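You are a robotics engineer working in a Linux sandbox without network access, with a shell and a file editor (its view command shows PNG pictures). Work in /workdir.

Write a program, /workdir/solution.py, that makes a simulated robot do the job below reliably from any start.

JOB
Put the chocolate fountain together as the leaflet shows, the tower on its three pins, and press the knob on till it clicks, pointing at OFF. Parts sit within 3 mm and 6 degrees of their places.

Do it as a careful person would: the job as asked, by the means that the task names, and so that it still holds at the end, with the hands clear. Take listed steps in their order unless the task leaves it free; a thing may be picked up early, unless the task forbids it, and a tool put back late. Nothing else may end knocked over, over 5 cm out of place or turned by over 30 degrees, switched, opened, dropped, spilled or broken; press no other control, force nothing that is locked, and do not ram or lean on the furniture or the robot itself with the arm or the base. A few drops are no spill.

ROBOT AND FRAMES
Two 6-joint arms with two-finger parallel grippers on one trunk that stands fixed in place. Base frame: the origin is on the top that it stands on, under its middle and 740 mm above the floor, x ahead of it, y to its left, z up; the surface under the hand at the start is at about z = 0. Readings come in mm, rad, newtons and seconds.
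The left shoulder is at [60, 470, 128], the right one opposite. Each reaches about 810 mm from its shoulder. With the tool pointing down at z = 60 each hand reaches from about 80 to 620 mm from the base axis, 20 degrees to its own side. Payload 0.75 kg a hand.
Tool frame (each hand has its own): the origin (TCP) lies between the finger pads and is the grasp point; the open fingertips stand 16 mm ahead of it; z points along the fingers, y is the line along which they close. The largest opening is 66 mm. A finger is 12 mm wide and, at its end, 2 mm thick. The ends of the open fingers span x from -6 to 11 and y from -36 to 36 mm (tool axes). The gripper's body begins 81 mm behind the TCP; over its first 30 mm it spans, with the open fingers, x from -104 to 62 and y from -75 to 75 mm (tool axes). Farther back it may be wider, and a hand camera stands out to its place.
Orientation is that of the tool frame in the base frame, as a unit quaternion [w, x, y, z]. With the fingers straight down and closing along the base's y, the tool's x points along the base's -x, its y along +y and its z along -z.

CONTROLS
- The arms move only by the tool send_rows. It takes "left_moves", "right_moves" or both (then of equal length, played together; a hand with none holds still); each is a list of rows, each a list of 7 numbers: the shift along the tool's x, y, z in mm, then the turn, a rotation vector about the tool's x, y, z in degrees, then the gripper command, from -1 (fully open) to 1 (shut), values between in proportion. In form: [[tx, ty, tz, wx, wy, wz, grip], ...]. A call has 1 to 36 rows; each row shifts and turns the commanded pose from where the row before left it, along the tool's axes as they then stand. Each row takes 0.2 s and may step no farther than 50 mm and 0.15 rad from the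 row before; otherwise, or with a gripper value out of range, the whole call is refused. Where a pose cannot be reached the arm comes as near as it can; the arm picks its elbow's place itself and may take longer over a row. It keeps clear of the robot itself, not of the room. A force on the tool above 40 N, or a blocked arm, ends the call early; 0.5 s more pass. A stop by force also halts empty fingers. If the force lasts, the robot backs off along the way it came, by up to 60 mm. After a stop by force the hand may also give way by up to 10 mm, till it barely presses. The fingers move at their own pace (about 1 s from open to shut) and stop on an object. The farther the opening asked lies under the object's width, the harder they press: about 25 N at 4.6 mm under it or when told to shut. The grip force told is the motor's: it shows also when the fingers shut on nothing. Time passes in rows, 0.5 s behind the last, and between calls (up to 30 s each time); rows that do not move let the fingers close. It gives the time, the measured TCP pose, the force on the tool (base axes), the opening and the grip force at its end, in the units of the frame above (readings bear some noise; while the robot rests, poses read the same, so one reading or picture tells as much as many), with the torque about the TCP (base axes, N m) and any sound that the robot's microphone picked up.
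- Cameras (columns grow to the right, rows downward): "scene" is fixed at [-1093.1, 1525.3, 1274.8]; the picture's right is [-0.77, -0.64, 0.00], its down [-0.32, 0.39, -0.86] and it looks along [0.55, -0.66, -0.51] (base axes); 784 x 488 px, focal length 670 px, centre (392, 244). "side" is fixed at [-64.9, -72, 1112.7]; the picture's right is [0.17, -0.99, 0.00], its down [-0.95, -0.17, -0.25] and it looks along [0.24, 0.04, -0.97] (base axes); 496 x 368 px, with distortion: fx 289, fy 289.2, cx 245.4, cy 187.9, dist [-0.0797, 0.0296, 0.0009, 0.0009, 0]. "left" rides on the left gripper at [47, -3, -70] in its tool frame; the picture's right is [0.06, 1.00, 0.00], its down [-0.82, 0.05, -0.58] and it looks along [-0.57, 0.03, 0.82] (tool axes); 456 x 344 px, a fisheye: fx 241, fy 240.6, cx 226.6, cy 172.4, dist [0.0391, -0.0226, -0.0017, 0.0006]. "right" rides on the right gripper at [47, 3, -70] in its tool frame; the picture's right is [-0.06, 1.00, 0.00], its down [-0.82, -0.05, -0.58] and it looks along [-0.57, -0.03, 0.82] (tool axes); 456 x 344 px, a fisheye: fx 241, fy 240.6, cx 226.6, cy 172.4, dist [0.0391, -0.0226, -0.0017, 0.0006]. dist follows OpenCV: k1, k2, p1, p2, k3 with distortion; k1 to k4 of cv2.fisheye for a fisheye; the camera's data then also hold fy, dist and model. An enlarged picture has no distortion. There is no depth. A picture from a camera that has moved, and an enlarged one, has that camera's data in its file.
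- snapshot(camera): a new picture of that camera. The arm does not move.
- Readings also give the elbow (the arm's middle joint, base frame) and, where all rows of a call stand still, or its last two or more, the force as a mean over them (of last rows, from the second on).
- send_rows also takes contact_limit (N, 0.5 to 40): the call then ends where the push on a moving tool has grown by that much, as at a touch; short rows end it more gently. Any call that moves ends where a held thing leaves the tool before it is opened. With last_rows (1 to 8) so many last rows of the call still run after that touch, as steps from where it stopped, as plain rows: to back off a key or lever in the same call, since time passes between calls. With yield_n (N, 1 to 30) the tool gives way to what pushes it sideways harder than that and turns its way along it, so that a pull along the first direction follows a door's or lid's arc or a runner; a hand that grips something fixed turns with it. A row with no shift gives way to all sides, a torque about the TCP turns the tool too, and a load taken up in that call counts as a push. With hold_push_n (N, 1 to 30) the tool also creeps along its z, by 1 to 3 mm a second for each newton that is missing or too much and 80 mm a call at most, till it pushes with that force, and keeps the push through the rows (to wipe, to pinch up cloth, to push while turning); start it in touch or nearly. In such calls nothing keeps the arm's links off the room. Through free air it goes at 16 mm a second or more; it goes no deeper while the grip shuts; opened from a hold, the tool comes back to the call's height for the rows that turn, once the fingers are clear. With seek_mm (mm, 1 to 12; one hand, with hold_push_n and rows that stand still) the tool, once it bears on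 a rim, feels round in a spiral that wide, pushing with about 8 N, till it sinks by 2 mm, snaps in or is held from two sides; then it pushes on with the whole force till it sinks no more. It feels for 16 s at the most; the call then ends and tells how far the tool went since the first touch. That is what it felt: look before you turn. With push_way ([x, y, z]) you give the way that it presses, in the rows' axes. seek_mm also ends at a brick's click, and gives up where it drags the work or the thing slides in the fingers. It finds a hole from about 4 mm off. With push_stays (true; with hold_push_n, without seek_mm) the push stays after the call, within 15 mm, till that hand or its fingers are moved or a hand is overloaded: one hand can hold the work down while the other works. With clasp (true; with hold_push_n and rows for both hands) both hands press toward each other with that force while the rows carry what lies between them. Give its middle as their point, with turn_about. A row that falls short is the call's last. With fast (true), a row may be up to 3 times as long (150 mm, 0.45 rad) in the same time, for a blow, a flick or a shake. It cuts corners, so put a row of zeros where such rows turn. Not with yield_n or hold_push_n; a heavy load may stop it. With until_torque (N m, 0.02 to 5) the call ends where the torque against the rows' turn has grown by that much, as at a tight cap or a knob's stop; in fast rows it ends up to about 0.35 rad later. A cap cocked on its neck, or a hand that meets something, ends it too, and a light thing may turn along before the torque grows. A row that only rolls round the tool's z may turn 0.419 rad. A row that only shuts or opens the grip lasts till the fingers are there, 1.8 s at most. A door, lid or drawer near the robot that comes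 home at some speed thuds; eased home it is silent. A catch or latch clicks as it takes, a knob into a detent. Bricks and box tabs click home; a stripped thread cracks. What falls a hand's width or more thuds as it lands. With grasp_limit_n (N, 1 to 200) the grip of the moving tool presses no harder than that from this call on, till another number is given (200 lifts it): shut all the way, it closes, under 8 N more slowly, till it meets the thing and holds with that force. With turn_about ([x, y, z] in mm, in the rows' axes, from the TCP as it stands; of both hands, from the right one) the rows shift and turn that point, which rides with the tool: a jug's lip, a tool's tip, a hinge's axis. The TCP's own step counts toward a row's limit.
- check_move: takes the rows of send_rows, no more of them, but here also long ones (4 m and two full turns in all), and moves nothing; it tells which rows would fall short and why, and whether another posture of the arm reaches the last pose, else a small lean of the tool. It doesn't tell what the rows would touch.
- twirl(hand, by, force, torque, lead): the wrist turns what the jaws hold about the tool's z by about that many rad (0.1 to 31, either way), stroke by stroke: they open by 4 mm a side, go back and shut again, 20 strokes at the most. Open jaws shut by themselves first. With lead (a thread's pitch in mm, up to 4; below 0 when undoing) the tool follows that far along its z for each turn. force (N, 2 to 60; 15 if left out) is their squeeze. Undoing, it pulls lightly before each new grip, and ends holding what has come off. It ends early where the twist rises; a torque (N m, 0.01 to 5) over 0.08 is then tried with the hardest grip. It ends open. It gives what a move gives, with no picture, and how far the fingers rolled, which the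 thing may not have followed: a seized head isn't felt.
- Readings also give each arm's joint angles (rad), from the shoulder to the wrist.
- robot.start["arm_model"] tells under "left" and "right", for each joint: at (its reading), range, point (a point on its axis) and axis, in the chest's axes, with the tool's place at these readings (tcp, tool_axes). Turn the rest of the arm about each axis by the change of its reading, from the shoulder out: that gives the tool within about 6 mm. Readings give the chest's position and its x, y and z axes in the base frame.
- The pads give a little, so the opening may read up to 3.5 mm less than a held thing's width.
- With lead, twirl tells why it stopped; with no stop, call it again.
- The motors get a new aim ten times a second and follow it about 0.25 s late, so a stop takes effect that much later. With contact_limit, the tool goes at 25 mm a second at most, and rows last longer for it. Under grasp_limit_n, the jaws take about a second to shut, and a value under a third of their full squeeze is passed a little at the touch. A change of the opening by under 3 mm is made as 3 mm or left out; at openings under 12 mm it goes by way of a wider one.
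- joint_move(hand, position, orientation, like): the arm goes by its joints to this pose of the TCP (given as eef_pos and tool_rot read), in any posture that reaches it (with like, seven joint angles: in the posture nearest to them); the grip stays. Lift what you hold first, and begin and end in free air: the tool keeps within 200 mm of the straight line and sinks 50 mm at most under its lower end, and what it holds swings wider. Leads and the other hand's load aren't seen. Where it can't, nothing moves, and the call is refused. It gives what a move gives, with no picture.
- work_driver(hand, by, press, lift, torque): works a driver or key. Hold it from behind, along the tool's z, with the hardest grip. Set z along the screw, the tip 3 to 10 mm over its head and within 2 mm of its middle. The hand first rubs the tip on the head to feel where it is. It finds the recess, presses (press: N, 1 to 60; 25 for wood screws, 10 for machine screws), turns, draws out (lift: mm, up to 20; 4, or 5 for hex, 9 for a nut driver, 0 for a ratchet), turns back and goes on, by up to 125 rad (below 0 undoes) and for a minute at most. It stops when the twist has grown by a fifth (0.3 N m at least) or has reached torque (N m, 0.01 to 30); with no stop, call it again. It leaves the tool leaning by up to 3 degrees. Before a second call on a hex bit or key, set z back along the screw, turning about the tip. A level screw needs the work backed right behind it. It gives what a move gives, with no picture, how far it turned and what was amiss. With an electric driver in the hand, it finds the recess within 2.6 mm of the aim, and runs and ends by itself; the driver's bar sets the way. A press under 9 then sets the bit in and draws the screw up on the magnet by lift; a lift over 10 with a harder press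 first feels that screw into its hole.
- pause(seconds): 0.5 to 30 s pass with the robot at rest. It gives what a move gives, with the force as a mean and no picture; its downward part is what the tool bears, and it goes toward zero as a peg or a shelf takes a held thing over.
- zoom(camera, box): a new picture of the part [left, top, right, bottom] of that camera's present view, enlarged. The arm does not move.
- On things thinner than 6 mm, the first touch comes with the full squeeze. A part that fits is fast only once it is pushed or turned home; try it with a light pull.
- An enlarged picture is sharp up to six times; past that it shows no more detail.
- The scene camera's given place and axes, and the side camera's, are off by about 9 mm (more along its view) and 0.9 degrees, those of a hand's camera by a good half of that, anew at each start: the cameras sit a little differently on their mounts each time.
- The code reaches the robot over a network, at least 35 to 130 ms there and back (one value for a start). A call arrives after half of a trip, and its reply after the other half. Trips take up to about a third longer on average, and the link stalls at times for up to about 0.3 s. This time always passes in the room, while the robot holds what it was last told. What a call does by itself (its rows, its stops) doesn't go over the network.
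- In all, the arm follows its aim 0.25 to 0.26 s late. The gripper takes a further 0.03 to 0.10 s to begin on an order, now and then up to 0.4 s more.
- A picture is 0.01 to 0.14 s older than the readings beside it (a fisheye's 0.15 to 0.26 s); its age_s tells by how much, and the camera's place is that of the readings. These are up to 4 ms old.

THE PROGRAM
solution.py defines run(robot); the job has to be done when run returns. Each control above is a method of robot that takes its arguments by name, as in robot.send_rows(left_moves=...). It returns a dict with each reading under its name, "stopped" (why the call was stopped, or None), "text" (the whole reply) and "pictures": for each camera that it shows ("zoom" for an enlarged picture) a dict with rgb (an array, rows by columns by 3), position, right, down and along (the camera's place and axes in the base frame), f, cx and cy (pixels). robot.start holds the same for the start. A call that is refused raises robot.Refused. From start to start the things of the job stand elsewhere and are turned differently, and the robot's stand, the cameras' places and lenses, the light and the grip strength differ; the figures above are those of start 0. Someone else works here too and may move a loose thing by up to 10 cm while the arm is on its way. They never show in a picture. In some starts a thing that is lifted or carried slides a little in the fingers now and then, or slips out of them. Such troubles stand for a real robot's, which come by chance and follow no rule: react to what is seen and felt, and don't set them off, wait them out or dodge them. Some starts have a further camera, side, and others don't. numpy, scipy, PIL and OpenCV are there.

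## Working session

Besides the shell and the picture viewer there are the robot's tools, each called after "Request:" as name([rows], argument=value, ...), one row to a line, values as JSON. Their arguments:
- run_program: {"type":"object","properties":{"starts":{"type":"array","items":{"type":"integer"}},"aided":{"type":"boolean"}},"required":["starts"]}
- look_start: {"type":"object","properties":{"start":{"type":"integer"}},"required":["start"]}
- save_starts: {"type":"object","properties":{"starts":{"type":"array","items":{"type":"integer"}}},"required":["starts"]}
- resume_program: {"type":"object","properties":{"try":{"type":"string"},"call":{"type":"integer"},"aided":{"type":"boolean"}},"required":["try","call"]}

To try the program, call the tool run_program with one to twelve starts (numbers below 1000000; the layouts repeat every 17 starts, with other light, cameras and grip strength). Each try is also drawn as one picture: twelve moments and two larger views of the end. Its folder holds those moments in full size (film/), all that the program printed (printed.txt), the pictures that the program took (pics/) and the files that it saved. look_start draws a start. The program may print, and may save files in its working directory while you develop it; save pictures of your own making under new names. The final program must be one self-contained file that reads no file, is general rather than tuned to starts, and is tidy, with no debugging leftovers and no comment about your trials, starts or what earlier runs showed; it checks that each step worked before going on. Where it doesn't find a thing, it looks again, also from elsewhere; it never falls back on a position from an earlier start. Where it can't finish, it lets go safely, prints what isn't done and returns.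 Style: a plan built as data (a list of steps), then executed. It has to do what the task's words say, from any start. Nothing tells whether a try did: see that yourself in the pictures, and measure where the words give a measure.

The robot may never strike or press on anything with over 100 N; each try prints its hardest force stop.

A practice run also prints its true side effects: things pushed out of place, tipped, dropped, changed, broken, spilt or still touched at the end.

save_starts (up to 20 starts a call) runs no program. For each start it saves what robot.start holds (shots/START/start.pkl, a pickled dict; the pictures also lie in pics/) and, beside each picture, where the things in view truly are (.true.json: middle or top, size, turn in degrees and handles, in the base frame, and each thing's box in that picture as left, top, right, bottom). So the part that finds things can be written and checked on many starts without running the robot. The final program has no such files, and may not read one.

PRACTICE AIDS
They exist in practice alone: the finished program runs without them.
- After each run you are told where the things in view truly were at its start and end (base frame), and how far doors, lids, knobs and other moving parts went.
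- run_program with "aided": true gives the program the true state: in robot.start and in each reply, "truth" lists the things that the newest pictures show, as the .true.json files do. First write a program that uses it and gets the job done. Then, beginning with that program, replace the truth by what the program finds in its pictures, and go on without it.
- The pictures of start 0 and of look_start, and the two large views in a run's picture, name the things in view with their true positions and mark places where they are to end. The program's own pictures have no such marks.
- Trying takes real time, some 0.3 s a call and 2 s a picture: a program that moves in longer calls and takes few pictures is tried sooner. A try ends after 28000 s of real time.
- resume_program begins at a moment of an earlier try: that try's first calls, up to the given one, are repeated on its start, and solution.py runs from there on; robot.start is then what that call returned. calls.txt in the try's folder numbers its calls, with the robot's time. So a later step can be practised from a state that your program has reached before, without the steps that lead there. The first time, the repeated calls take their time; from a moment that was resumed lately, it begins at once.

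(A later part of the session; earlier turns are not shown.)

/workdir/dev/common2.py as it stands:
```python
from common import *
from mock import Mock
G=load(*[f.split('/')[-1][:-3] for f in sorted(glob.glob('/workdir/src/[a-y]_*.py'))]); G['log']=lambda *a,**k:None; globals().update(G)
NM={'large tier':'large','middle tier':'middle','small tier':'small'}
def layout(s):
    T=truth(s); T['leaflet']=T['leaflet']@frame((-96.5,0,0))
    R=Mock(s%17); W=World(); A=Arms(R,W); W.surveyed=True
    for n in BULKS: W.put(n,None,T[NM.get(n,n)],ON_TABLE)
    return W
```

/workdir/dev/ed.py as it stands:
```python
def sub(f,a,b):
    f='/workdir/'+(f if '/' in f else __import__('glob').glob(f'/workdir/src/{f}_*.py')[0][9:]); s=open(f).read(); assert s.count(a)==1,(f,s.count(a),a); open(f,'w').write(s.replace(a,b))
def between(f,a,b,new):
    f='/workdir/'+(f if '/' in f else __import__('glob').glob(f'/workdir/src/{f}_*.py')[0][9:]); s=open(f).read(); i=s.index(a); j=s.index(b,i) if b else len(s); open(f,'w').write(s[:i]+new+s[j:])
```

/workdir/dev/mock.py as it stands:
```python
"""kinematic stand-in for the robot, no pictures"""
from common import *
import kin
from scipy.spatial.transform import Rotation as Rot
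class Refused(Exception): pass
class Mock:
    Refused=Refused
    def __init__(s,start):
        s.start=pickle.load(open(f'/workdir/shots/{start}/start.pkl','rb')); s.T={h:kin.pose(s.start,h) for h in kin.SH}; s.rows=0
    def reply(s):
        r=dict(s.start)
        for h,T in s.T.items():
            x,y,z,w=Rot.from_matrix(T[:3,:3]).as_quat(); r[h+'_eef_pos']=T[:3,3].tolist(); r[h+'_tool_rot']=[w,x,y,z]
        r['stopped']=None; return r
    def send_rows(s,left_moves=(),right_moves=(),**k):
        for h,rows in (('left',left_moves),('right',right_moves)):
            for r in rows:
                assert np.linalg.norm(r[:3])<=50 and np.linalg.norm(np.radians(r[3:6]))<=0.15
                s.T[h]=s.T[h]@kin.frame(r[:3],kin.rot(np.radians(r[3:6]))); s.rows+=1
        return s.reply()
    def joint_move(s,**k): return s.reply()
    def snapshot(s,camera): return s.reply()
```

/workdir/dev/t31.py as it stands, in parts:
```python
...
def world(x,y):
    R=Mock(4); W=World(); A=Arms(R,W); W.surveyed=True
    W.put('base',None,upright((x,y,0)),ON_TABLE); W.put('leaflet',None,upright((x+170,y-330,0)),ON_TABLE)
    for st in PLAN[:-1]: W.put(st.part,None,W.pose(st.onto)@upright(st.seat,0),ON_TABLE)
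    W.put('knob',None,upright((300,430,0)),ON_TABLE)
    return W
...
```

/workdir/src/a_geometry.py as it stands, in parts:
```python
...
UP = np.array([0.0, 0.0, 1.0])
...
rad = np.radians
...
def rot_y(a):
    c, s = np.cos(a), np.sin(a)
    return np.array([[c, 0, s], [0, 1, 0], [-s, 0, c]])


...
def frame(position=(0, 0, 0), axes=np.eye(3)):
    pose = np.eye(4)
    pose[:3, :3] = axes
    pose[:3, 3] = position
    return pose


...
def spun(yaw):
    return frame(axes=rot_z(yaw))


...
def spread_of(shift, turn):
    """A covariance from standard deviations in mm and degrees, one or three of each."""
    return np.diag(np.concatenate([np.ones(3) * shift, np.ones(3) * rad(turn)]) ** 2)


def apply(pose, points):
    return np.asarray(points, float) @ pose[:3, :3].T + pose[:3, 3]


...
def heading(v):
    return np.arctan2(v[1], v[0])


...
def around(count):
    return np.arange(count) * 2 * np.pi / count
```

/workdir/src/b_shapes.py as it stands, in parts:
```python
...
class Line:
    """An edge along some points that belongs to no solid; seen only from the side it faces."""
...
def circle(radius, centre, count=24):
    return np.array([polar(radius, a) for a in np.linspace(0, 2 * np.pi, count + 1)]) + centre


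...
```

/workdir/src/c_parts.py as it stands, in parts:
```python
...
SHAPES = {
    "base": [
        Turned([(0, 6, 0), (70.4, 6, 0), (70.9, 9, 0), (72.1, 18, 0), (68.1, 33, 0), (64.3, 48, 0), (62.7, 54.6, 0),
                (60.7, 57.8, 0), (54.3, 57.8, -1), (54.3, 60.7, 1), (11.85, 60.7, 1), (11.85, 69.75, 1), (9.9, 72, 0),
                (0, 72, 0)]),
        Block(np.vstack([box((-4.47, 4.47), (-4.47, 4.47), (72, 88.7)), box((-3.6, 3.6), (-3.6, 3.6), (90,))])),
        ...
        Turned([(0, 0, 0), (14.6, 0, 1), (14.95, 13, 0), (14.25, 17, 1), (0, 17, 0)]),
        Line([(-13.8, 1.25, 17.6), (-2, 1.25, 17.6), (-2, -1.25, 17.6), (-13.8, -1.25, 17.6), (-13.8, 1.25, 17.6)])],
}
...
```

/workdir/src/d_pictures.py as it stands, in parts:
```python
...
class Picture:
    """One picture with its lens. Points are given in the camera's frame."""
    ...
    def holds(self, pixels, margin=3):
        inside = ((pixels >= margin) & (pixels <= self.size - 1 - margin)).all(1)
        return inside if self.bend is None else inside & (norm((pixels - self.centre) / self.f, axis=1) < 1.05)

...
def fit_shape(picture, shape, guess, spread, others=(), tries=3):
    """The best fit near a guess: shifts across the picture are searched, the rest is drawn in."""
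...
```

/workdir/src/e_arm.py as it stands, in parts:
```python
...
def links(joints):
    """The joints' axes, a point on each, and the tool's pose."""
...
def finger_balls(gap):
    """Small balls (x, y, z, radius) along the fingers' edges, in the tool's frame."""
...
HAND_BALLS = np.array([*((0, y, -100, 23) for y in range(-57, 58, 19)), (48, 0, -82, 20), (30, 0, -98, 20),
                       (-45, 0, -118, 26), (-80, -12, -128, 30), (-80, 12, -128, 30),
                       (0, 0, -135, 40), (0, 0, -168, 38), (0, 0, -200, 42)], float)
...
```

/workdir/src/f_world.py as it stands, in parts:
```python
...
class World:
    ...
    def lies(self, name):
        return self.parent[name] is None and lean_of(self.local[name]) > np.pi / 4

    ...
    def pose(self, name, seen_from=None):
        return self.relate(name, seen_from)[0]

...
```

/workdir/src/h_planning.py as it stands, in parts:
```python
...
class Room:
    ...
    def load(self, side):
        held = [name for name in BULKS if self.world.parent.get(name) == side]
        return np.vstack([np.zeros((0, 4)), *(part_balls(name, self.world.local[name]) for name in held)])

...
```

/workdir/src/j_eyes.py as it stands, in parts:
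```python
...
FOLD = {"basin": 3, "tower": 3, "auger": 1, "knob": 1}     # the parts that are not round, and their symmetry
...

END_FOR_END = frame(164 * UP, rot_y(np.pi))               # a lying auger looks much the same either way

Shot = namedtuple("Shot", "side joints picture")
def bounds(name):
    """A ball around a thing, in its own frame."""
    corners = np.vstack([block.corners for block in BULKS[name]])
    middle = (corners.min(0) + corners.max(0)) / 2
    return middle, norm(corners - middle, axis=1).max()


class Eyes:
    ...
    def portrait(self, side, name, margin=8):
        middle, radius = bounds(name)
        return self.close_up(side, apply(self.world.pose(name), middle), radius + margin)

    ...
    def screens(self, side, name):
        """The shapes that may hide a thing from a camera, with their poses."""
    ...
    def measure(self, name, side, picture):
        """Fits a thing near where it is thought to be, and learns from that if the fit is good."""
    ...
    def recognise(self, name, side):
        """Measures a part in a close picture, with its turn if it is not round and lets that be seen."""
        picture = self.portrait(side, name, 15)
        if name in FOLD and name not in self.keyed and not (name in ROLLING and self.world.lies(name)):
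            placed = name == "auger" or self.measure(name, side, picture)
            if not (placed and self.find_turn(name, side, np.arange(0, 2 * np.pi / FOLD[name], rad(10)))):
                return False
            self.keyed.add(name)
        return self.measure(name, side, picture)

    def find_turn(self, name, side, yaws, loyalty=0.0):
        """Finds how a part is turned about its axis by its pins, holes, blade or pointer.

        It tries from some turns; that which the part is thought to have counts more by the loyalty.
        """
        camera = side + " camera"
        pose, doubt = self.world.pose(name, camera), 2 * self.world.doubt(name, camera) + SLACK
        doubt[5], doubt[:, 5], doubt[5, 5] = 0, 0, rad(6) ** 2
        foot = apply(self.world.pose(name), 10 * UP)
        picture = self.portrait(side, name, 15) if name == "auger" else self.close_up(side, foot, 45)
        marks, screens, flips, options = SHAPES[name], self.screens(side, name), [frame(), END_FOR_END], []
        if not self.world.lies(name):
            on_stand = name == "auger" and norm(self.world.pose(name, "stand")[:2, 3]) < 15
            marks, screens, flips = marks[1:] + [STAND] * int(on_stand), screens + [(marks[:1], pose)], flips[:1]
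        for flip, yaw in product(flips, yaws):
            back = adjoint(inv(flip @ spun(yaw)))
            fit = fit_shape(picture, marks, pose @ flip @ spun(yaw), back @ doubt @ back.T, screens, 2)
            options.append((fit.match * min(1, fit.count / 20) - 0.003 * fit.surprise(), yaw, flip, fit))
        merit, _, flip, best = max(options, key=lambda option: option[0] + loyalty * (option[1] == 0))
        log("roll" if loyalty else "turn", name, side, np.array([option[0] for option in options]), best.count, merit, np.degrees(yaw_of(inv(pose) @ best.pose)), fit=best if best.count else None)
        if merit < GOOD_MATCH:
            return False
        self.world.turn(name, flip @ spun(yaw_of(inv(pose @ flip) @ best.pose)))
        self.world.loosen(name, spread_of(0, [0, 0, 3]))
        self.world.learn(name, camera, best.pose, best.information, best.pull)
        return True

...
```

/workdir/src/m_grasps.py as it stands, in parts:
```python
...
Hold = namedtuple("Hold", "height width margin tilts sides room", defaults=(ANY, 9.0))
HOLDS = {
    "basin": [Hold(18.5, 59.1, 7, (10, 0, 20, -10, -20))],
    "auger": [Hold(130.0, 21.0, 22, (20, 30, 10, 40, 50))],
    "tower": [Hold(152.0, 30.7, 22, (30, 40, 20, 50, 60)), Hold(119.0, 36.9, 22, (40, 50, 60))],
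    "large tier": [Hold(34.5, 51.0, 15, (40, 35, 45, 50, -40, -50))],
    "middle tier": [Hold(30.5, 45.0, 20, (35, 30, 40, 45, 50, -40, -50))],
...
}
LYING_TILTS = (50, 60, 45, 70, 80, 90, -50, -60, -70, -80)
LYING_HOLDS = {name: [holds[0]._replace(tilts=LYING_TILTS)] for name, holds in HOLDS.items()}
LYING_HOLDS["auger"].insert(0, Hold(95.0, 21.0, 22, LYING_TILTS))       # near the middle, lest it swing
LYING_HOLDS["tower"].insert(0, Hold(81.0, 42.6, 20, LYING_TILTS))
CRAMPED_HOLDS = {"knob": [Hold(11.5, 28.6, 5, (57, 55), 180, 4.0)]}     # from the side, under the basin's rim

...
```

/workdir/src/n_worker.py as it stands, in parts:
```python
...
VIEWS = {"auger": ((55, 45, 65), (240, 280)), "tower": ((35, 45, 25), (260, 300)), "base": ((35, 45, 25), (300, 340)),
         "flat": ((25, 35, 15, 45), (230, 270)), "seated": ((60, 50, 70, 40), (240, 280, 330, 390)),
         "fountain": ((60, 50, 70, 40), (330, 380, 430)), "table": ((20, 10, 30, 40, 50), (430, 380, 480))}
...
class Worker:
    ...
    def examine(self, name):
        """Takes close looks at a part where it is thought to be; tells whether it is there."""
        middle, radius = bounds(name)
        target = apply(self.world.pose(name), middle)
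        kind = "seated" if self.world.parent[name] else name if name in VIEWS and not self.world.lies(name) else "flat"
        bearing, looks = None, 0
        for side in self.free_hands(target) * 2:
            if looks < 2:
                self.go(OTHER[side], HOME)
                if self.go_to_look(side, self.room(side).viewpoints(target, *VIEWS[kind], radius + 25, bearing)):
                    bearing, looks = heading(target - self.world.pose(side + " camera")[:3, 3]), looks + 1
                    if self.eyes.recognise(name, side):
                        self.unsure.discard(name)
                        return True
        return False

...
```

```bash
cd /workdir; for s in 603 605; do echo == $s; grep -v '^[0-9]* \. ' runs/047_start$s/log.txt | sed -n '/STATE 7/,$p' | grep -v '^  ' | cut -c1-175 | head -42; done
```

```text
== 603
480 STATE 7 t 1016.50 cpu 56.20
484 turn knob left [0.94 0.88 0.31 0.2  0.12 0.09 0.08 0.07 0.08 0.07 0.08 0.07 0.06 0.01 0.01 0.09 0.08 0.08 0.07 0.05 0.1  0.07 0.09 0.09 0.09 0.07 0.07 0.09 0.06 0.04 0.09 
484 move knob left 12.63 None [400. 405.   0.] [-0.36 -0.23 -0.91]
492 gap knob 27.80 28.60
494 INJECT knob 35 [328.52 361.63  49.79] [0.17 0.98 0.  ]
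501 TROUBLE toppled
502 LOST knob [334.47 410.39  98.84] 0.00
506 measure knob left False 0.35 181 11.00 [ -6.75  20.84 -11.77   0.48 -10.3    0.04] #283
509 measure knob left False 0.24 181 6.60 [-14.37  19.59  -6.22  -0.69   5.91   0.06] #284
511 spot knob standing 0.71 [320.6  442.32   0.  ] [0. 0. 1.]
513 measure knob left False 0.28 176 4.90 [ 4.58 -2.91 -0.5  -0.   -0.27 -0.02] #286
516 measure knob left False 0.23 179 9.00 [ 3.87 -7.64  0.35  0.01 -0.09 -0.08] #287
516 spot knob lying 0.77 [323.78 437.58  14.79] [-0.5   0.87  0.  ]
517 move knob left 14.41 None [505. 475.   0.] [ 0.36 -0.63 -0.69]
528 REPLY send_rows {'stopped': 'stopped in row 4 (left hand): the force on the tool passed its limit at 41 N (the readings are from after the stop); the commanded pose is now
528 TROUBLE the left arm stopped short: stopped in row 4 (left hand): the force on the tool passed its limit at 41 N (the readings are from after the stop); the commanded pose
534 move knob left 5.94 None [365. 440.   5.] [ 0.53 -0.44 -0.72]
545 gap knob 26.70 28.60
547 SWINGS knob 0 [0.65 0.59 0.61 0.58 0.44 0.43 0.43 0.33 0.46 0.53 0.49 0.39 0.58 0.43 0.39 0.43 0.47 0.42 0.51 0.57 0.59 0.63 0.45 0.43 0.35 0.39 0.38 0.36]
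547 hold knob 3.76 0.69
550 look True [-1.21  0.42 43.59  0.59 -0.05  0.1 ] 26.70
550 hold knob 4.40 0.78
552 look True [-0.2   0.99 -1.14  0.14  0.07  0.18] 26.70
555 look True [-0.2   1.81 -3.2  -0.45 -2.65  0.17] 40.70
558 turn knob left [ 0.12  0.12  0.13  0.12  0.14  0.14  0.11  0.15  0.1   0.12  0.12  0.11 -0.24 -0.22 -0.18 -0.16  0.03  0.08  0.11  0.    0.01  0.07  0.06  0.09  0.12  0.12
562 turn knob left [0.07 0.11 0.05 0.05 0.   0.01 0.07 0.08 0.04 0.13 0.07 0.08 0.12 0.09 0.1  0.09 0.1  0.1  0.08 0.12 0.11 0.09 0.15 0.11 0.11 0.16 0.13 0.15 0.11 0.08 0.07 
564 spot knob standing 0.77 [363.63 440.78   0.  ] [0. 0. 1.]
567 turn knob left [0.05 0.09 0.   0.11 0.06 0.01 0.05 0.01 0.   0.06 0.01 0.1  0.12 0.11 0.12 0.12 0.13 0.13 0.11 0.14 0.12 0.11 0.16 0.11 0.11 0.16 0.11 0.12 0.15 0.09 0.12 
571 turn knob left [ 0.03  0.03  0.14  0.12  0.1  -0.19  0.11  0.12  0.15  0.13  0.16  0.15  0.14  0.17  0.13  0.15  0.15  0.1   0.09  0.13  0.07  0.09  0.05  0.02  0.    0.02
571 spot knob lying 0.77 [353.2  439.15  14.79] [1. 0. 0.]
572 measure knob left False 0.22 178 1.00 [ 0.77  1.52 -1.74  2.04  0.29  0.02] #311
575 measure knob left False 0.25 179 2.00 [ 1.3  -2.1   0.55 -5.41  0.91 -0.07] #312
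576 spot knob standing 0.34 [453.79 734.03   0.  ] [0. 0. 1.]
576 spot knob lying 0.41 [456.65 727.11  14.79] [-0.98 -0.17  0.  ]
578 spot knob standing 0.34 [453.79 734.03   0.  ] [0. 0. 1.]
578 spot knob lying 0.41 [456.65 727.11  14.79] [-0.98 -0.17  0.  ]
578 measure knob left False 0.00 0 0.00 [ 0.  0.  0. -0.  0.  0.] #314
580 measure knob left False 0.30 171 11.40 [ -0.77   0.76 -13.13   6.4   -0.74  -0.01] #315
583 measure knob left False 0.26 178 23.80 [-2.03 -2.43 17.    9.3  -1.81 -0.27] #316
586 spot knob standing 0.35 [453.38 735.93   0.  ] [0. 0. 1.]
586 spot knob lying 0.35 [755.39 389.43  14.79] [0. 1. 0.]
589 spot knob standing 0.35 [453.38 735.93   0.  ] [0. 0. 1.]
== 605
475 STATE 7 t 983.10 cpu 58.99
480 turn knob left [0.09 0.06 0.06 0.08 0.08 0.07 0.08 0.1  0.1  0.09 0.07 0.11 0.15 0.12 0.85 0.93 0.95 0.93 0.86 0.12 0.11 0.11 0.06 0.05 0.06 0.05 0.06 0.07 0.03 0.05 0.06 
480 move knob left 6.27 base [-112.1    0.    30.3] [-0.13  0.11 -0.99]
488 gap knob 27.00 28.60
490 INJECT knob 50 [188.52 291.63  64.79] [0.17 0.98 0.  ]
495 REPLY send_rows {'left hand out of reach, approached as far as the arm can': "row 7 (row 7: the arm would meet the robot's body; short by 4.0 mm and 0.0 rad)"}
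495 TROUBLE the left arm stopped short: left hand out of reach, approached as far as the arm can
498 SLID knob 0.25 0.24 22.97 [ 3.87  0.03 -1.51 -3.29 -5.25  1.78]
498 SWINGS knob 0 [0.48 0.3  0.26 0.14 0.32 0.27 0.32 0.25 0.23 0.2  0.32 0.3  0.28 0.3  0.18 0.21 0.22 0.27 0.2  0.23 0.29 0.27 0.37 0.27 0.35 0.28 0.26 0.28]
498 measure knob left False 0.24 243 6.30 [ 3.87  0.03 -1.51 -3.29 -5.25  1.78] #278
498 move knob left 4.87 base [-112.1    0.    30.3] [-0.24 -0.96 -0.16]
498 hold knob 4.61 0.01
502 SWINGS knob 0 [0.48 0.21 0.2  0.15 0.3  0.34 0.34 0.27 0.22 0.23 0.4  0.24 0.29 0.34 0.38 0.37 0.38 0.35 0.36 0.29 0.33 0.29 0.29 0.36 0.23 0.31 0.3  0.31]
502 measure knob left False 0.28 146 4.60 [ 1.18  0.89  0.8  -1.46 -2.57  2.94] #279
503 measure knob right False 0.21 185 8.20 [-9.31  2.18 -2.3  -0.44  0.25  3.84] #282
503 look False [-6.35  7.3  53.02  0.33 -1.19  0.23] 65.00
503 hold knob 4.33 0.04
503 TROUBLE the knob and the base are not seen together
506 SLID knob 0.21 0.23 27.93 [ 13.47 -10.01  20.08 -11.01 -25.51  -1.96]
506 SWINGS knob 0 [0.48 0.2  0.16 0.16 0.3  0.27 0.24 0.22 0.15 0.23 0.2  0.2  0.21 0.23 0.27 0.22 0.32 0.19 0.25 0.22 0.26 0.26 0.19 0.24 0.19 0.26 0.26 0.24]
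506 measure knob left False 0.23 331 44.80 [ 13.47 -10.01  20.08 -11.01 -25.51  -1.96] #283
510 move knob left 5.91 base [-112.1    0.    30.3] [ 0.55 -0.04 -0.84]
510 hold knob 4.59 0.01
515 SLID knob 0.17 0.18 45.08 [  2.17  -4.23  37.67  -2.65 -21.12  -2.13]
515 SWINGS knob 0 [0.48 0.23 0.22 0.15 0.35 0.32 0.32 0.3  0.22 0.31 0.26 0.32 0.26 0.24 0.24 0.36 0.25 0.3  0.36 0.31 0.32 0.36 0.27 0.2  0.22 0.26 0.27 0.32]
515 measure knob left False 0.18 249 42.50 [  2.17  -4.23  37.67  -2.65 -21.12  -2.13] #285
516 measure knob right False 0.16 249 5.60 [-2.09  1.25 10.78  2.75  9.92  6.43] #288
516 look False [-7.71  6.59 53.87  0.72 -1.21 -0.24] 65.00
516 hold knob 4.24 0.04
516 TROUBLE the knob and the base are not seen together
519 SLID knob 0.14 0.14 58.59 [  5.6    2.75  30.86 -18.36 -18.4    2.63]
519 SWINGS knob 0 [0.48 0.18 0.12 0.12 0.29 0.32 0.19 0.22 0.16 0.21 0.24 0.16 0.29 0.3  0.27 0.27 0.3  0.19 0.26 0.21 0.27 0.29 0.2  0.24 0.21 0.26 0.27 0.26]
519 measure knob left False 0.14 387 47.20 [  5.6    2.75  30.86 -18.36 -18.4    2.63] #289
523 move knob left 13.40 None [400. 475.   0.] [ 0.54 -0.05 -0.84]
523 hold knob 6.53 0.89
526 SLID knob 0.13 0.12 22.19 [  5.17   0.12  29.34 -13.44 -28.93   2.73]
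526 SWINGS knob 0 [0.48 0.12 0.17 0.12 0.18 0.2  0.19 0.3  0.29 0.15 0.26 0.28 0.21 0.32 0.27 0.18 0.19 0.16 0.13 0.16 0.15 0.18 0.3  0.18 0.16 0.19 0.13 0.19]
526 measure knob left False 0.12 235 16.20 [  5.17   0.12  29.34 -13.44 -28.93   2.73] #291
526 look False [-5.4  -0.54 50.98 -0.04  1.46  0.09] 65.00
526 hold knob 6.54 0.89
529 SLID knob 0.18 0.17 55.00 [  0.74  -7.29  45.77  -1.51 -26.63  -2.19]
529 SWINGS knob 0 [0.48 0.21 0.2  0.11 0.22 0.17 0.19 0.33 0.2  0.07 0.14 0.28 0.09 0.12 0.22 0.16 0.09 0.2  0.16 0.09 0.11 0.08 0.14 0.18 0.24 0.1  0.15 0.22]
```

```bash
cd /workdir; awk '$1>=516 && $1<=560' runs/047_start603/log.txt | grep -v '^  ' | cut -c1-330 | grep -v "turn knob"; python - <<'E'
import cv2,numpy as np
ims=[cv2.resize(cv2.imread(f'/workdir/runs/047_start603/fits/{k:03d}.jpg'),(320,300)) for k in (289,290,291,292,293,294,296,297,298,299,300,302)]
cv2.imwrite('/workdir/v/k.png',np.vstack([np.hstack(ims[i:i+4]) for i in (0,4,8)]))
E
```

```text
516 measure knob left False 0.23 179 9.00 [ 3.87 -7.64  0.35  0.01 -0.09 -0.08] #287
516 spot knob lying 0.77 [323.78 437.58  14.79] [-0.5   0.87  0.  ]
516 . measure knob left True 0.63 24 0.30 [-0.   -1.12 -0.01 -4.81  0.2   0.  ] #288
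517 . measure knob left True 0.81 127 9.30 [ -0.47  -1.96  -2.09 -17.96   2.85   0.03] #289
517 move knob left 14.41 None [505. 475.   0.] [ 0.36 -0.63 -0.69]
520 . measure knob left True 0.58 163 11.30 [ 3.77  0.9  -1.65  0.68  1.21  0.02] #290
522 . measure knob left True 0.62 159 1.70 [ 1.32  0.43 -0.38  0.15  0.16  0.01] #291
527 . measure knob left True 0.76 154 1.00 [ 0.88 -0.16  0.18  0.08 -0.01  0.01] #292
528 REPLY send_rows {'stopped': 'stopped in row 4 (left hand): the force on the tool passed its limit at 41 N (the readings are from after the stop); the commanded pose is now the measured one'}
528 TROUBLE the left arm stopped short: stopped in row 4 (left hand): the force on the tool passed its limit at 41 N (the readings are from after the stop); the commanded pose is now the measured one
534 . measure knob left True 0.61 175 4.90 [ 0.68 -1.59  0.79 -0.17  0.75 -0.1 ] #293
534 move knob left 5.94 None [365. 440.   5.] [ 0.53 -0.44 -0.72]
538 . measure knob left True 0.53 149 2.70 [-1.25 -0.43  1.35 -0.04 -0.23 -0.04] #294
540 . measure knob left True 0.56 158 2.30 [-0.23 -0.23  1.08 -0.11 -0.49 -0.01] #295
544 . measure knob left True 0.61 155 1.20 [-0.07 -0.26  0.73 -0.   -0.33  0.01] #296
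545 gap knob 26.70 28.60
547 . calm knob 0.60 0.60 0.51 [-0.15  0.18  0.34  0.3  -1.24 -0.03]
547 SWINGS knob 0 [0.65 0.59 0.61 0.58 0.44 0.43 0.43 0.33 0.46 0.53 0.49 0.39 0.58 0.43 0.39 0.43 0.47 0.42 0.51 0.57 0.59 0.63 0.45 0.43 0.35 0.39 0.38 0.36]
547 . measure knob left True 0.60 131 0.50 [-0.18  0.14  0.3   0.14 -1.    0.  ] #297
547 hold knob 3.76 0.69
550 . calm knob 0.72 0.73 0.49 [ 0.23  0.11 -0.19  0.72 -0.76 -0.  ]
550 . measure knob left True 0.72 109 0.50 [ 0.16  0.04 -0.19  0.41 -0.43  0.  ] #298
550 look True [-1.21  0.42 43.59  0.59 -0.05  0.1 ] 26.70
550 hold knob 4.40 0.78
552 . calm knob 0.71 0.71 0.03 [-0.04 -0.07  0.05 -0.06 -0.16  0.04]
552 . measure knob left True 0.71 110 0.00 [-0.05 -0.06  0.04 -0.03 -0.09 -0.  ] #299
552 look True [-0.2   0.99 -1.14  0.14  0.07  0.18] 26.70
555 . measure knob left True 0.69 144 3.20 [ 0.21  0.87 -2.61 -0.61 -2.91  0.  ] #300
555 look True [-0.2   1.81 -3.2  -0.45 -2.65  0.17] 40.70
557 . measure knob left True 0.60 178 6.60 [-0.54  0.32 -0.09 -1.31  1.93  0.01] #301
```

View /workdir/v/k.png

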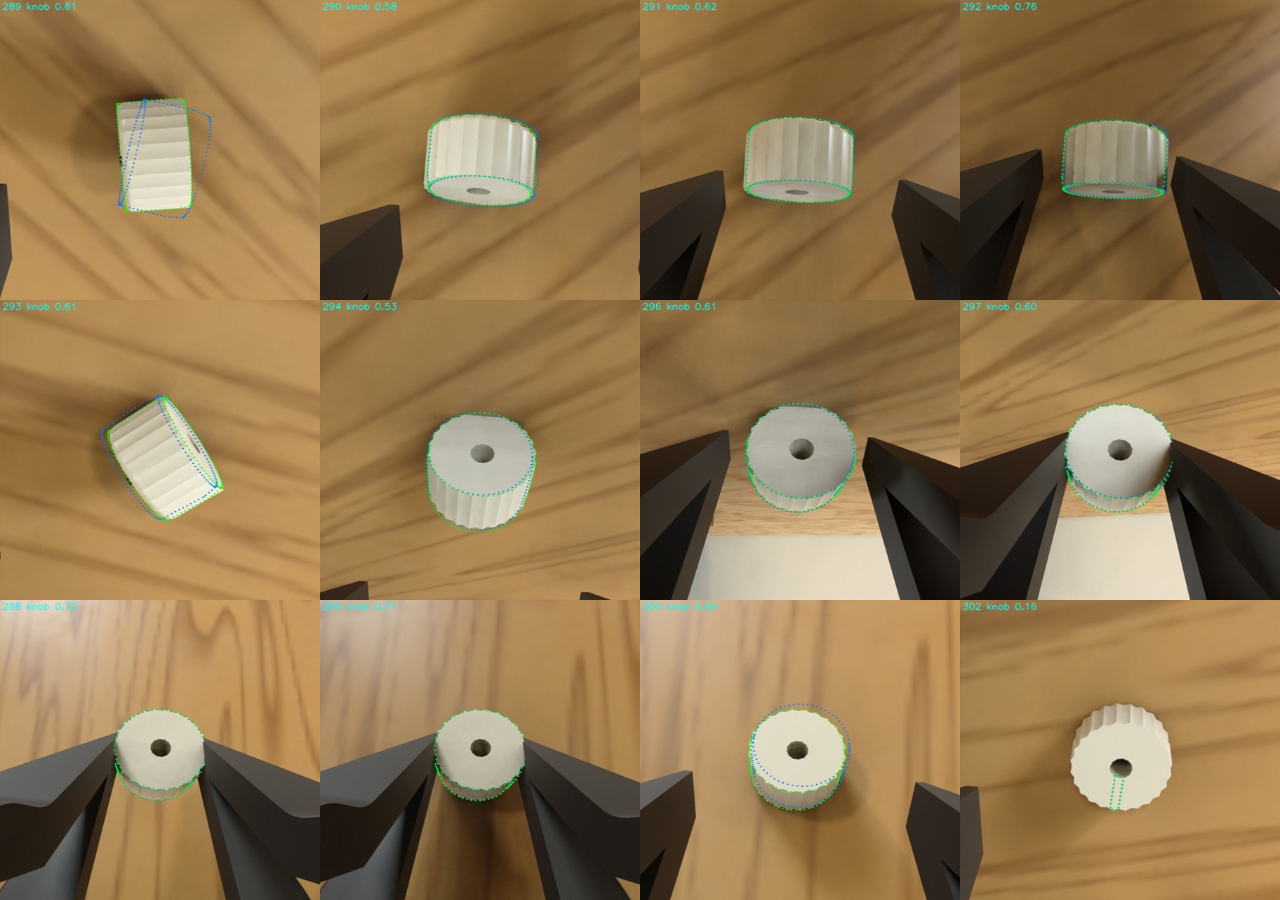

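```bash
cd /workdir/dev; python - <<'E'
from common2 import *
import pickle
np.set_printoptions(precision=2,suppress=True,linewidth=200)
def rec(f):
    ms=[]
    with open(f,'rb') as f:
        try:
            while 1: ms.append(pickle.load(f))
        except EOFError: pass
    return ms
def low(q):
    T=frame((0,0,128))@links(q)[2]
    b=apply(T,HAND_BALLS[:,:3])[:,2]-HAND_BALLS[:,3]; f=apply(T,finger_balls(40)[:,:3])[:,2]-1
    return np.array([b.min(),b.argmin(),f.min(),apply(T,(-104,0,-81))[2],apply(T,(-104,0,-111))[2],np.degrees(np.arcsin(T[2,1])),np.degrees(np.arccos(-T[2,2]))])
for m in rec('../runs/047_start603/moves.pkl'):
    if 520<m['n']<532: print(m['n'],m['path'][-1],m['read'],low(m['path'][-1]),low(m['read']))
out=[]
for f in sorted(glob.glob('../runs/0[34]*/moves.pkl')):
    best=min(((low(m['read'])[3],m['n'],low(m['read'])) for m in rec(f)),key=lambda x:x[0],default=None)
    if best and best[0]<45: print(f.split('/')[2],best[1],best[2])
E
sed -n 524,530p ../runs/047_start603/calls.txt
```

```text
521 [ 0.65 -0.01  2.59 -1.1   1.04 -1.13] [ 0.65 -0.01  2.59 -1.1   1.03 -1.13] [39.23 10.   28.91 27.02 46.15 20.57 50.38] [40.   10.   28.71 27.49 46.8  20.16 49.93]
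523 [ 0.59  0.09  2.61 -1.22  0.96 -1.03] [ 0.6   0.07  2.61 -1.22  0.96 -1.02] [16.65 10.    5.98  4.39 23.58 20.55 50.25] [18.92 10.    9.33  6.43 25.54 19.83 50.42]
524 [ 0.59  0.08  2.61 -1.22  0.96 -1.03] [ 0.6   0.08  2.61 -1.21  0.97 -1.03] [16.96 10.    6.28  4.7  23.89 20.55 50.25] [18.75 10.    9.15  6.4  25.48 20.11 50.49]
525 [ 0.59  0.08  2.61 -1.22  0.96 -1.03] [ 0.6   0.08  2.61 -1.22  0.96 -1.03] [16.97 10.    6.29  4.71 23.9  20.55 50.25] [18.62 10.    8.9   6.16 25.29 19.92 50.4 ]
526 [ 0.59  0.08  2.61 -1.22  0.96 -1.03] [ 0.59  0.08  2.61 -1.21  0.96 -1.03] [16.98 10.    6.3   4.73 23.91 20.55 50.25] [18.76 10.    8.92  6.24 25.39 19.82 50.33]
036_start420 386 [48.67 10.   25.88 28.28 50.43  2.23 42.41]
037_start420 378 [63.25 10.    7.72 40.61 66.68  0.41 29.67]
037_start421 348 [58.95 10.    6.94 36.63 62.3   1.47 31.17]
042_start600 99 [19.1  10.   69.15 12.05 21.87  4.46 70.9 ]
043_start600 183 [ 8.78 10.   49.21  6.72 16.12 19.51 71.74]
047_start603 551 [12.21 11.    5.51 -6.44 13.54 -2.49 48.26]
047_start605 113 [29.98 11.    9.23 10.06 31.91 -3.33 43.26]
047_start609 397 [17.33 11.   13.   -0.49 19.07 -4.43 49.29]
524 1137.8 s send_rows
525 1139.1 s send_rows
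526 1140.5 s send_rows
527 1140.5 s zoom
528 1141.8 s send_rows
529 1143.4 s pause
530 1144.2 s joint_move
```

```bash
cd /workdir/dev && python - <<'E'
from ed import *
between('m','LYING_TILTS = ','CRAMPED_HOLDS = ','''LYING_HOLDS = {name: [hold._replace(tilts=(50, 60, 45, 70, 80, 90, -50, -60, -70, -80), room=11.0)
                      for hold in MIDDLE_HOLDS.get(name, []) + holds[:1]] for name, holds in HOLDS.items()}
''')
sub('m','''LYING_HOLDS = {''','''MIDDLE_HOLDS = {"auger": [Hold(95.0, 21.0, 22, ())], "tower": [Hold(81.0, 42.6, 20, ())]}   # where they do not swing
LYING_HOLDS = {''')
sub('c','''(-13.8, -1.25, 17.6), (-13.8, 1.25, 17.6)])],''','''(-13.8, -1.25, 17.6), (-13.8, 1.25, 17.6)]),
        Line(circle(3.15, -0.2 * UP))],''')
sub('j','''END_FOR_END = frame(164 * UP, rot_y(np.pi))               # a lying auger looks much the same either way
''','')
between('j','''        """Measures a part in a close picture''','''    def find_turn(''','''        """Measures a part in a close picture, with its turn if it is not round and lets that be seen."""
        picture = self.portrait(side, name, 15)
        if name in FOLD and name not in self.keyed:
            placed = name == "auger" or self.measure(name, side, picture)
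            if not (placed and self.find_turn(name, side, np.arange(0, 2 * np.pi / FOLD[name], rad(10)))):
                return False
            if name == "auger" or not self.world.lies(name):
                self.keyed.add(name)
        return self.measure(name, side, picture)

''')
sub('j','''        """Finds how a part is turned about its axis by its pins, holes, blade or pointer.
''','''        """Finds how a part is turned about its axis by its pins, holes, blade or pointer; if it lies, also which end is which.
''')
sub('j','''        marks, screens, flips, options = SHAPES[name], self.screens(side, name), [frame(), END_FOR_END], []
''','''        marks, screens, options = SHAPES[name], self.screens(side, name), []
        flips = [frame(), frame(2 * bounds(name)[0] * UP, rot_y(np.pi))]
''')
sub('n','''        kind = "seated" if self.world.parent[name] else name if name in VIEWS and not self.world.lies(name) else "flat"
        bearing, looks = None, 0
''','''        kind, bearing, looks = "seated" if self.world.parent[name] else name if name in VIEWS else "flat", None, 0
        if self.world.lies(name):
            kind, bearing = "flat", heading(np.cross(self.world.pose(name)[:3, 2], UP))
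''')
E
grep -n "def circle" -A4 ../src/b_shapes.py; grep -n "class Line" -A22 ../src/b_shapes.py; sed -n '/^Hold = /,/^Grasp = /p' ../src/m_grasps.py
cat > t48.py <<'E'
from common2 import *
np.set_printoptions(precision=2,suppress=True,linewidth=200)
def rec(f):
    ms=[]
    with open(f,'rb') as f:
        try:
            while 1: ms.append(pickle.load(f))
        except EOFError: pass
    return ms
F={r['k']:r for r in rec('../runs/047_start603/fits.pkl')}
for k in (289,290,291,293,294):
    r=F[k]; pic=Picture(dict(rgb=cv2.imdecode(r['jpg'],1),f=r['f'][0],fy=r['f'][1],cx=r['centre'][0]+0.5,cy=r['centre'][1]+0.5))
    doubt=spread_of(1,[1.5,1.5,6]); out=[]
    for flip in (frame(),frame(17*UP,rot_y(np.pi))):
        out.append(max(fit_shape(pic,SHAPES['knob'],r['pose']@flip@spun(y),doubt,[],2).match for y in around(36)))
    print(k,np.array(out))
E
python t48.py
```

```text
159:def circle(radius, centre, count=24):
160-    return np.array([polar(radius, a) for a in np.linspace(0, 2 * np.pi, count + 1)]) + centre
161-
162-
163-def box(x, y, z):
109:class Line:
110-    """An edge along some points that belongs to no solid; seen only from the side it faces."""
111-
112-    def __init__(self, points, faces=UP):
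113-        self.points, self.faces = np.array(points, float), np.array(faces, float)
114-
115-    def edges(self, eye, step):
116-        run = np.concatenate([[0], np.cumsum(norm(np.diff(self.points, axis=0), axis=1))])
117-        count = max(int(run[-1] / step), min(8, len(run)))
118-        at = (np.arange(count) + 0.5) / count * run[-1]
119-        k = np.searchsorted(run, at) - 1
120-        tangents = unit(self.points[k + 1] - self.points[k])
121-        points = self.points[k] + tangents * (at - run[k])[:, None]
122-        seen = (eye - points) @ self.faces >= 0
123-        return points[seen], tangents[seen], np.tile(self.faces, (seen.sum(), 1))
124-
125-    def hides(self, eye, points):
126-        return np.zeros(len(points), bool)
127-
128-
129-class Flight:
130-    """The auger's thin screw blade, told by its upper outer edge."""
131-
Hold = namedtuple("Hold", "height width margin tilts sides room", defaults=(ANY, 9.0))
HOLDS = {
    "basin": [Hold(18.5, 59.1, 7, (10, 0, 20, -10, -20))],
    "auger": [Hold(130.0, 21.0, 22, (20, 30, 10, 40, 50))],
    "tower": [Hold(152.0, 30.7, 22, (30, 40, 20, 50, 60)), Hold(119.0, 36.9, 22, (40, 50, 60))],
    "large tier": [Hold(34.5, 51.0, 15, (40, 35, 45, 50, -40, -50))],
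    "middle tier": [Hold(30.5, 45.0, 20, (35, 30, 40, 45, 50, -40, -50))],
    "small tier": [Hold(26.5, 39.0, 22, (25, 15, 35, 45, 50, -30, -45))],
    "crown": [Hold(25.0, 58.0, 8, (20, 10, 30, 40, 50, -30))],
    "knob": [Hold(11.5, 28.6, 12, (25, 35, -15, 20, -25, -10, 45, -5))],
}
MIDDLE_HOLDS = {"auger": [Hold(95.0, 21.0, 22, ())], "tower": [Hold(81.0, 42.6, 20, ())]}   # where they do not swing
LYING_HOLDS = {name: [hold._replace(tilts=(50, 60, 45, 70, 80, 90, -50, -60, -70, -80), room=11.0)
                      for hold in MIDDLE_HOLDS.get(name, []) + holds[:1]] for name, holds in HOLDS.items()}
CRAMPED_HOLDS = {"knob": [Hold(11.5, 28.6, 5, (57, 55), 180, 4.0)]}     # from the side, under the basin's rim

Grasp = namedtuple("Grasp", "side pose width opening room dislike")     # the pose is the tool's, in the part's frame
289 [0.85 0.87]
290 [0.57 0.66]
291 [0.6  0.67]
293 [0.6  0.75]
294 [0.5  0.59]
```

```bash
cd /workdir && ls && grep -n "circle(3.15" -n src/*.py && grep -n "class Line" -A25 src/b_shapes.py
```

```text
build.py
dev
old
pics
runs
shots
solution.py
src
start0
v
src/c_parts.py:48:        Line(circle(3.15, -0.2 * UP))],
109:class Line:
110-    """An edge along some points that belongs to no solid; seen only from the side it faces."""
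111-
112-    def __init__(self, points, faces=UP):
113-        self.points, self.faces = np.array(points, float), np.array(faces, float)
114-
115-    def edges(self, eye, step):
116-        run = np.concatenate([[0], np.cumsum(norm(np.diff(self.points, axis=0), axis=1))])
117-        count = max(int(run[-1] / step), min(8, len(run)))
118-        at = (np.arange(count) + 0.5) / count * run[-1]
119-        k = np.searchsorted(run, at) - 1
120-        tangents = unit(self.points[k + 1] - self.points[k])
121-        points = self.points[k] + tangents * (at - run[k])[:, None]
122-        seen = (eye - points) @ self.faces >= 0
123-        return points[seen], tangents[seen], np.tile(self.faces, (seen.sum(), 1))
124-
125-    def hides(self, eye, points):
126-        return np.zeros(len(points), bool)
127-
128-
129-class Flight:
130-    """The auger's thin screw blade, told by its upper outer edge."""
131-
132-    def __init__(self, radius, pitch, turns, top, end_angle):
133-        self.radius, self.pitch, self.top, self.end_angle = radius, pitch, top, end_angle
134-        self.bottom = top - turns * pitch
```

```bash
cd /workdir && cat src/c_parts.py
```

```text
# ----------------------------------------------------------------------------------------------
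# The fountain's parts and the hand. A part's origin lies on its axis, at its foot.
# ----------------------------------------------------------------------------------------------

THIRDS = rad([0, 120, 240])
PIN_CIRCLE = 30.8
SHAFT = np.array([-112.1, 0.0, 0.0])


def tier(skirt, collar, height):
    neck = height - 11.5
    return [Turned([(skirt - 4, 0, -1), (skirt, 0.65, 1), (0.67 * skirt + 0.33 * collar, 0.655 * neck, 0), (collar, neck, 1),
                    (collar, height, 1), (collar - 3.73, height, 1), (collar - 3.73, neck - 2, 1)])]


def slab(x, y, radius, bottom, top):
    return Block(np.vstack([rounded(x, y, radius, z) for z in (bottom, top - 0.5)]))


SHAPES = {
    "base": [
        Turned([(0, 6, 0), (70.4, 6, 0), (70.9, 9, 0), (72.1, 18, 0), (68.1, 33, 0), (64.3, 48, 0), (62.7, 54.6, 0),
                (60.7, 57.8, 0), (54.3, 57.8, -1), (54.3, 60.7, 1), (11.85, 60.7, 1), (11.85, 69.75, 1), (9.9, 72, 0),
                (0, 72, 0)]),
        Block(np.vstack([box((-4.47, 4.47), (-4.47, 4.47), (72, 88.7)), box((-3.6, 3.6), (-3.6, 3.6), (90,))])),
        slab((-145.9, -40), (-37.85, 37.85), 11.8, 5.25, 28.2),
        Turned([(0, 29.2, 0), (2.88, 29.2, 0), (2.88, 40.7, 1), (1.95, 41.7, 0), (0, 41.7, 0)], SHAFT)],
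    "basin": [
        Turned([(13, 0, 0), (54.2, 0, 1), (86, 33.7, 1), (80.8, 34, 1), (53.3, 4, 1), (13, 4, 1)]),
        *(Turned([(0, 4, 0), (5.1, 4, 1), (5.1, 12.2, 1), (2.65, 12.2, 0), (2.65, 23.1, 0), (0.5, 25.8, 0), (0, 25.8, 0)],
                 polar(PIN_CIRCLE, a)) for a in THIRDS)],
    "auger": [
        Turned([(0, 0, 0), (10.9, 0, 1), (10.9, 21.3, 1), (4.47, 21.3, 0), (4.47, 155.5, 0), (1.25, 160, 0), (0, 160, 0)]),
        Flight(11, 20.57, 6, 147.3, rad(-90))],
    "tower": [
        Turned([(12.4, 0, 1), (40, 0, 1), (40, 4, 1), (24.25, 4, 0), (24.25, 62.3, 1), (21.3, 62.3, 0), (21.3, 100.2, 1),
                (18.3, 100.2, 0), (18.3, 134.3, 1), (15.35, 134.3, 0), (15.35, 166, 1), (12.4, 166, 1)]),
        *(Line(circle(3.6, polar(PIN_CIRCLE, a, 4))) for a in THIRDS)],
    "large tier": tier(62, 25.5, 38),
    "middle tier": tier(50, 22.5, 34),
    "small tier": tier(39, 19.5, 30),
    "crown": [
        Turned([(16, 0, 0), (19.5, 0, 1), (19.5, 14, 0), (29, 28, 1), (27.1, 28, 1), (11.9, 15.2, 1), (11.9, 12, -1),
                (16, 12, -1)])],
    "knob": [
        Turned([(0, 0, 0), (14.6, 0, 1), (14.95, 13, 0), (14.25, 17, 1), (0, 17, 0)]),
        Line([(-13.8, 1.25, 17.6), (-2, 1.25, 17.6), (-2, -1.25, 17.6), (-13.8, -1.25, 17.6), (-13.8, 1.25, 17.6)]),
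        Line(circle(3.15, -0.2 * UP))],
}
RIDGES = {"knob": [Line([polar(15.05, a, 1), polar(15.05, a, 13)], polar(1, a)) for a in around(24)]}

STAND_HEIGHT = 12.0
STAND = slab((-35, 35), (-35, 35), 8.2, -STAND_HEIGHT, 0.4)     # in the frame of the auger on it
BOARD = np.array([(x, y, z) for x, z in ((0, 0), (134, 265)) for y in (-210, 210)], float)
SHAPES["leaflet"] = [Block(np.vstack([BOARD, BOARD + (1, 0, 0)]))]


def drum(*rings):
    return Block([polar(radius * 1.02, a, z) for radius, z in rings for a in around(16)], drawn=False)


BULKS = {   # convex wrappings, for keeping clear
    "base": [drum((72, 0), (72, 20), (62, 61)), drum((12, 61), (12, 72), (6, 90)),
             Block(box((-146, -40), (-38, 38), (0, 29.2)), drawn=False)],
    "basin": [drum((53.4, 0), (70, 17), (86, 34))],
    "stand": [drum((45, 0), (45, 12))],
    "auger": [drum(*((11, z) for z in range(0, 151, 25)), (2, 160))],
    "tower": [drum((40, 0), (40, 4)), drum((24.5, 4), (24.5, 33), (24.5, 62), (21.5, 100), (18.5, 134), (15.4, 166))],
    "large tier": [drum((62, 0), (50, 17.5), (25.5, 27)), drum((25.5, 27), (25.5, 38))],
    "middle tier": [drum((50, 0), (41, 15), (22.5, 23)), drum((22.5, 23), (22.5, 34))],
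    "small tier": [drum((39, 0), (32.5, 12), (19.5, 19)), drum((19.5, 19), (19.5, 30))],
    "crown": [drum((19.5, 0), (29, 28))],
    "knob": [drum((14.5, 0), (14.5, 17))],
    "leaflet": [Block(np.vstack([BOARD, box((193,), (-210, 210), (0, 265))]), drawn=False)],
}
ROBOT_BULKS = [(frame(), drum((60, 0), (60, 110), (35, 250))), (frame((-50, 0, 250)), drum((45, 0), (45, 900)))]
ARM_FOOT = [drum((110, -128), (110, -105)), drum((70, -105), (70, 0)),
            Block(box((-180, 0), (-48, 48), (-128, -65)), drawn=False)]

TIP = np.array([4.8, 0.0, 16.0])    # between the fingers' ends, in the tool's frame
HAND_SHAPE = [Block(box((-25, 25), (-78, 78), (-125, -76)), drawn=False),
              Block(box((-40, 66), (-25, 25), (-240, -66)), drawn=False)]


def finger_shape(gap):
    """The fingers in the tool's frame: their wedges are drawn, their roots only hide things."""
    solids = []
    for side in (1, -1):
        def at(*offsets):
            return [side * (gap / 2 + offset) for offset in offsets]
        solids += [
            Block(np.vstack([box((-0.2, 9.8), at(-0.2, 0.8), (16,)), box((-15.6, 17.6), at(4, 20.1), (-26,))])),
            Block(np.vstack([box((-16, 18.3), at(3, 20.5), (-24,)), box((-29, 22), at(4, 24), (-45, -75))]), drawn=False),
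            Block(np.vstack([box((18,), at(4, 22), (-32, -75)), box((31,), at(5, 25), (-44, -59))]), drawn=False)]
    return solids
```

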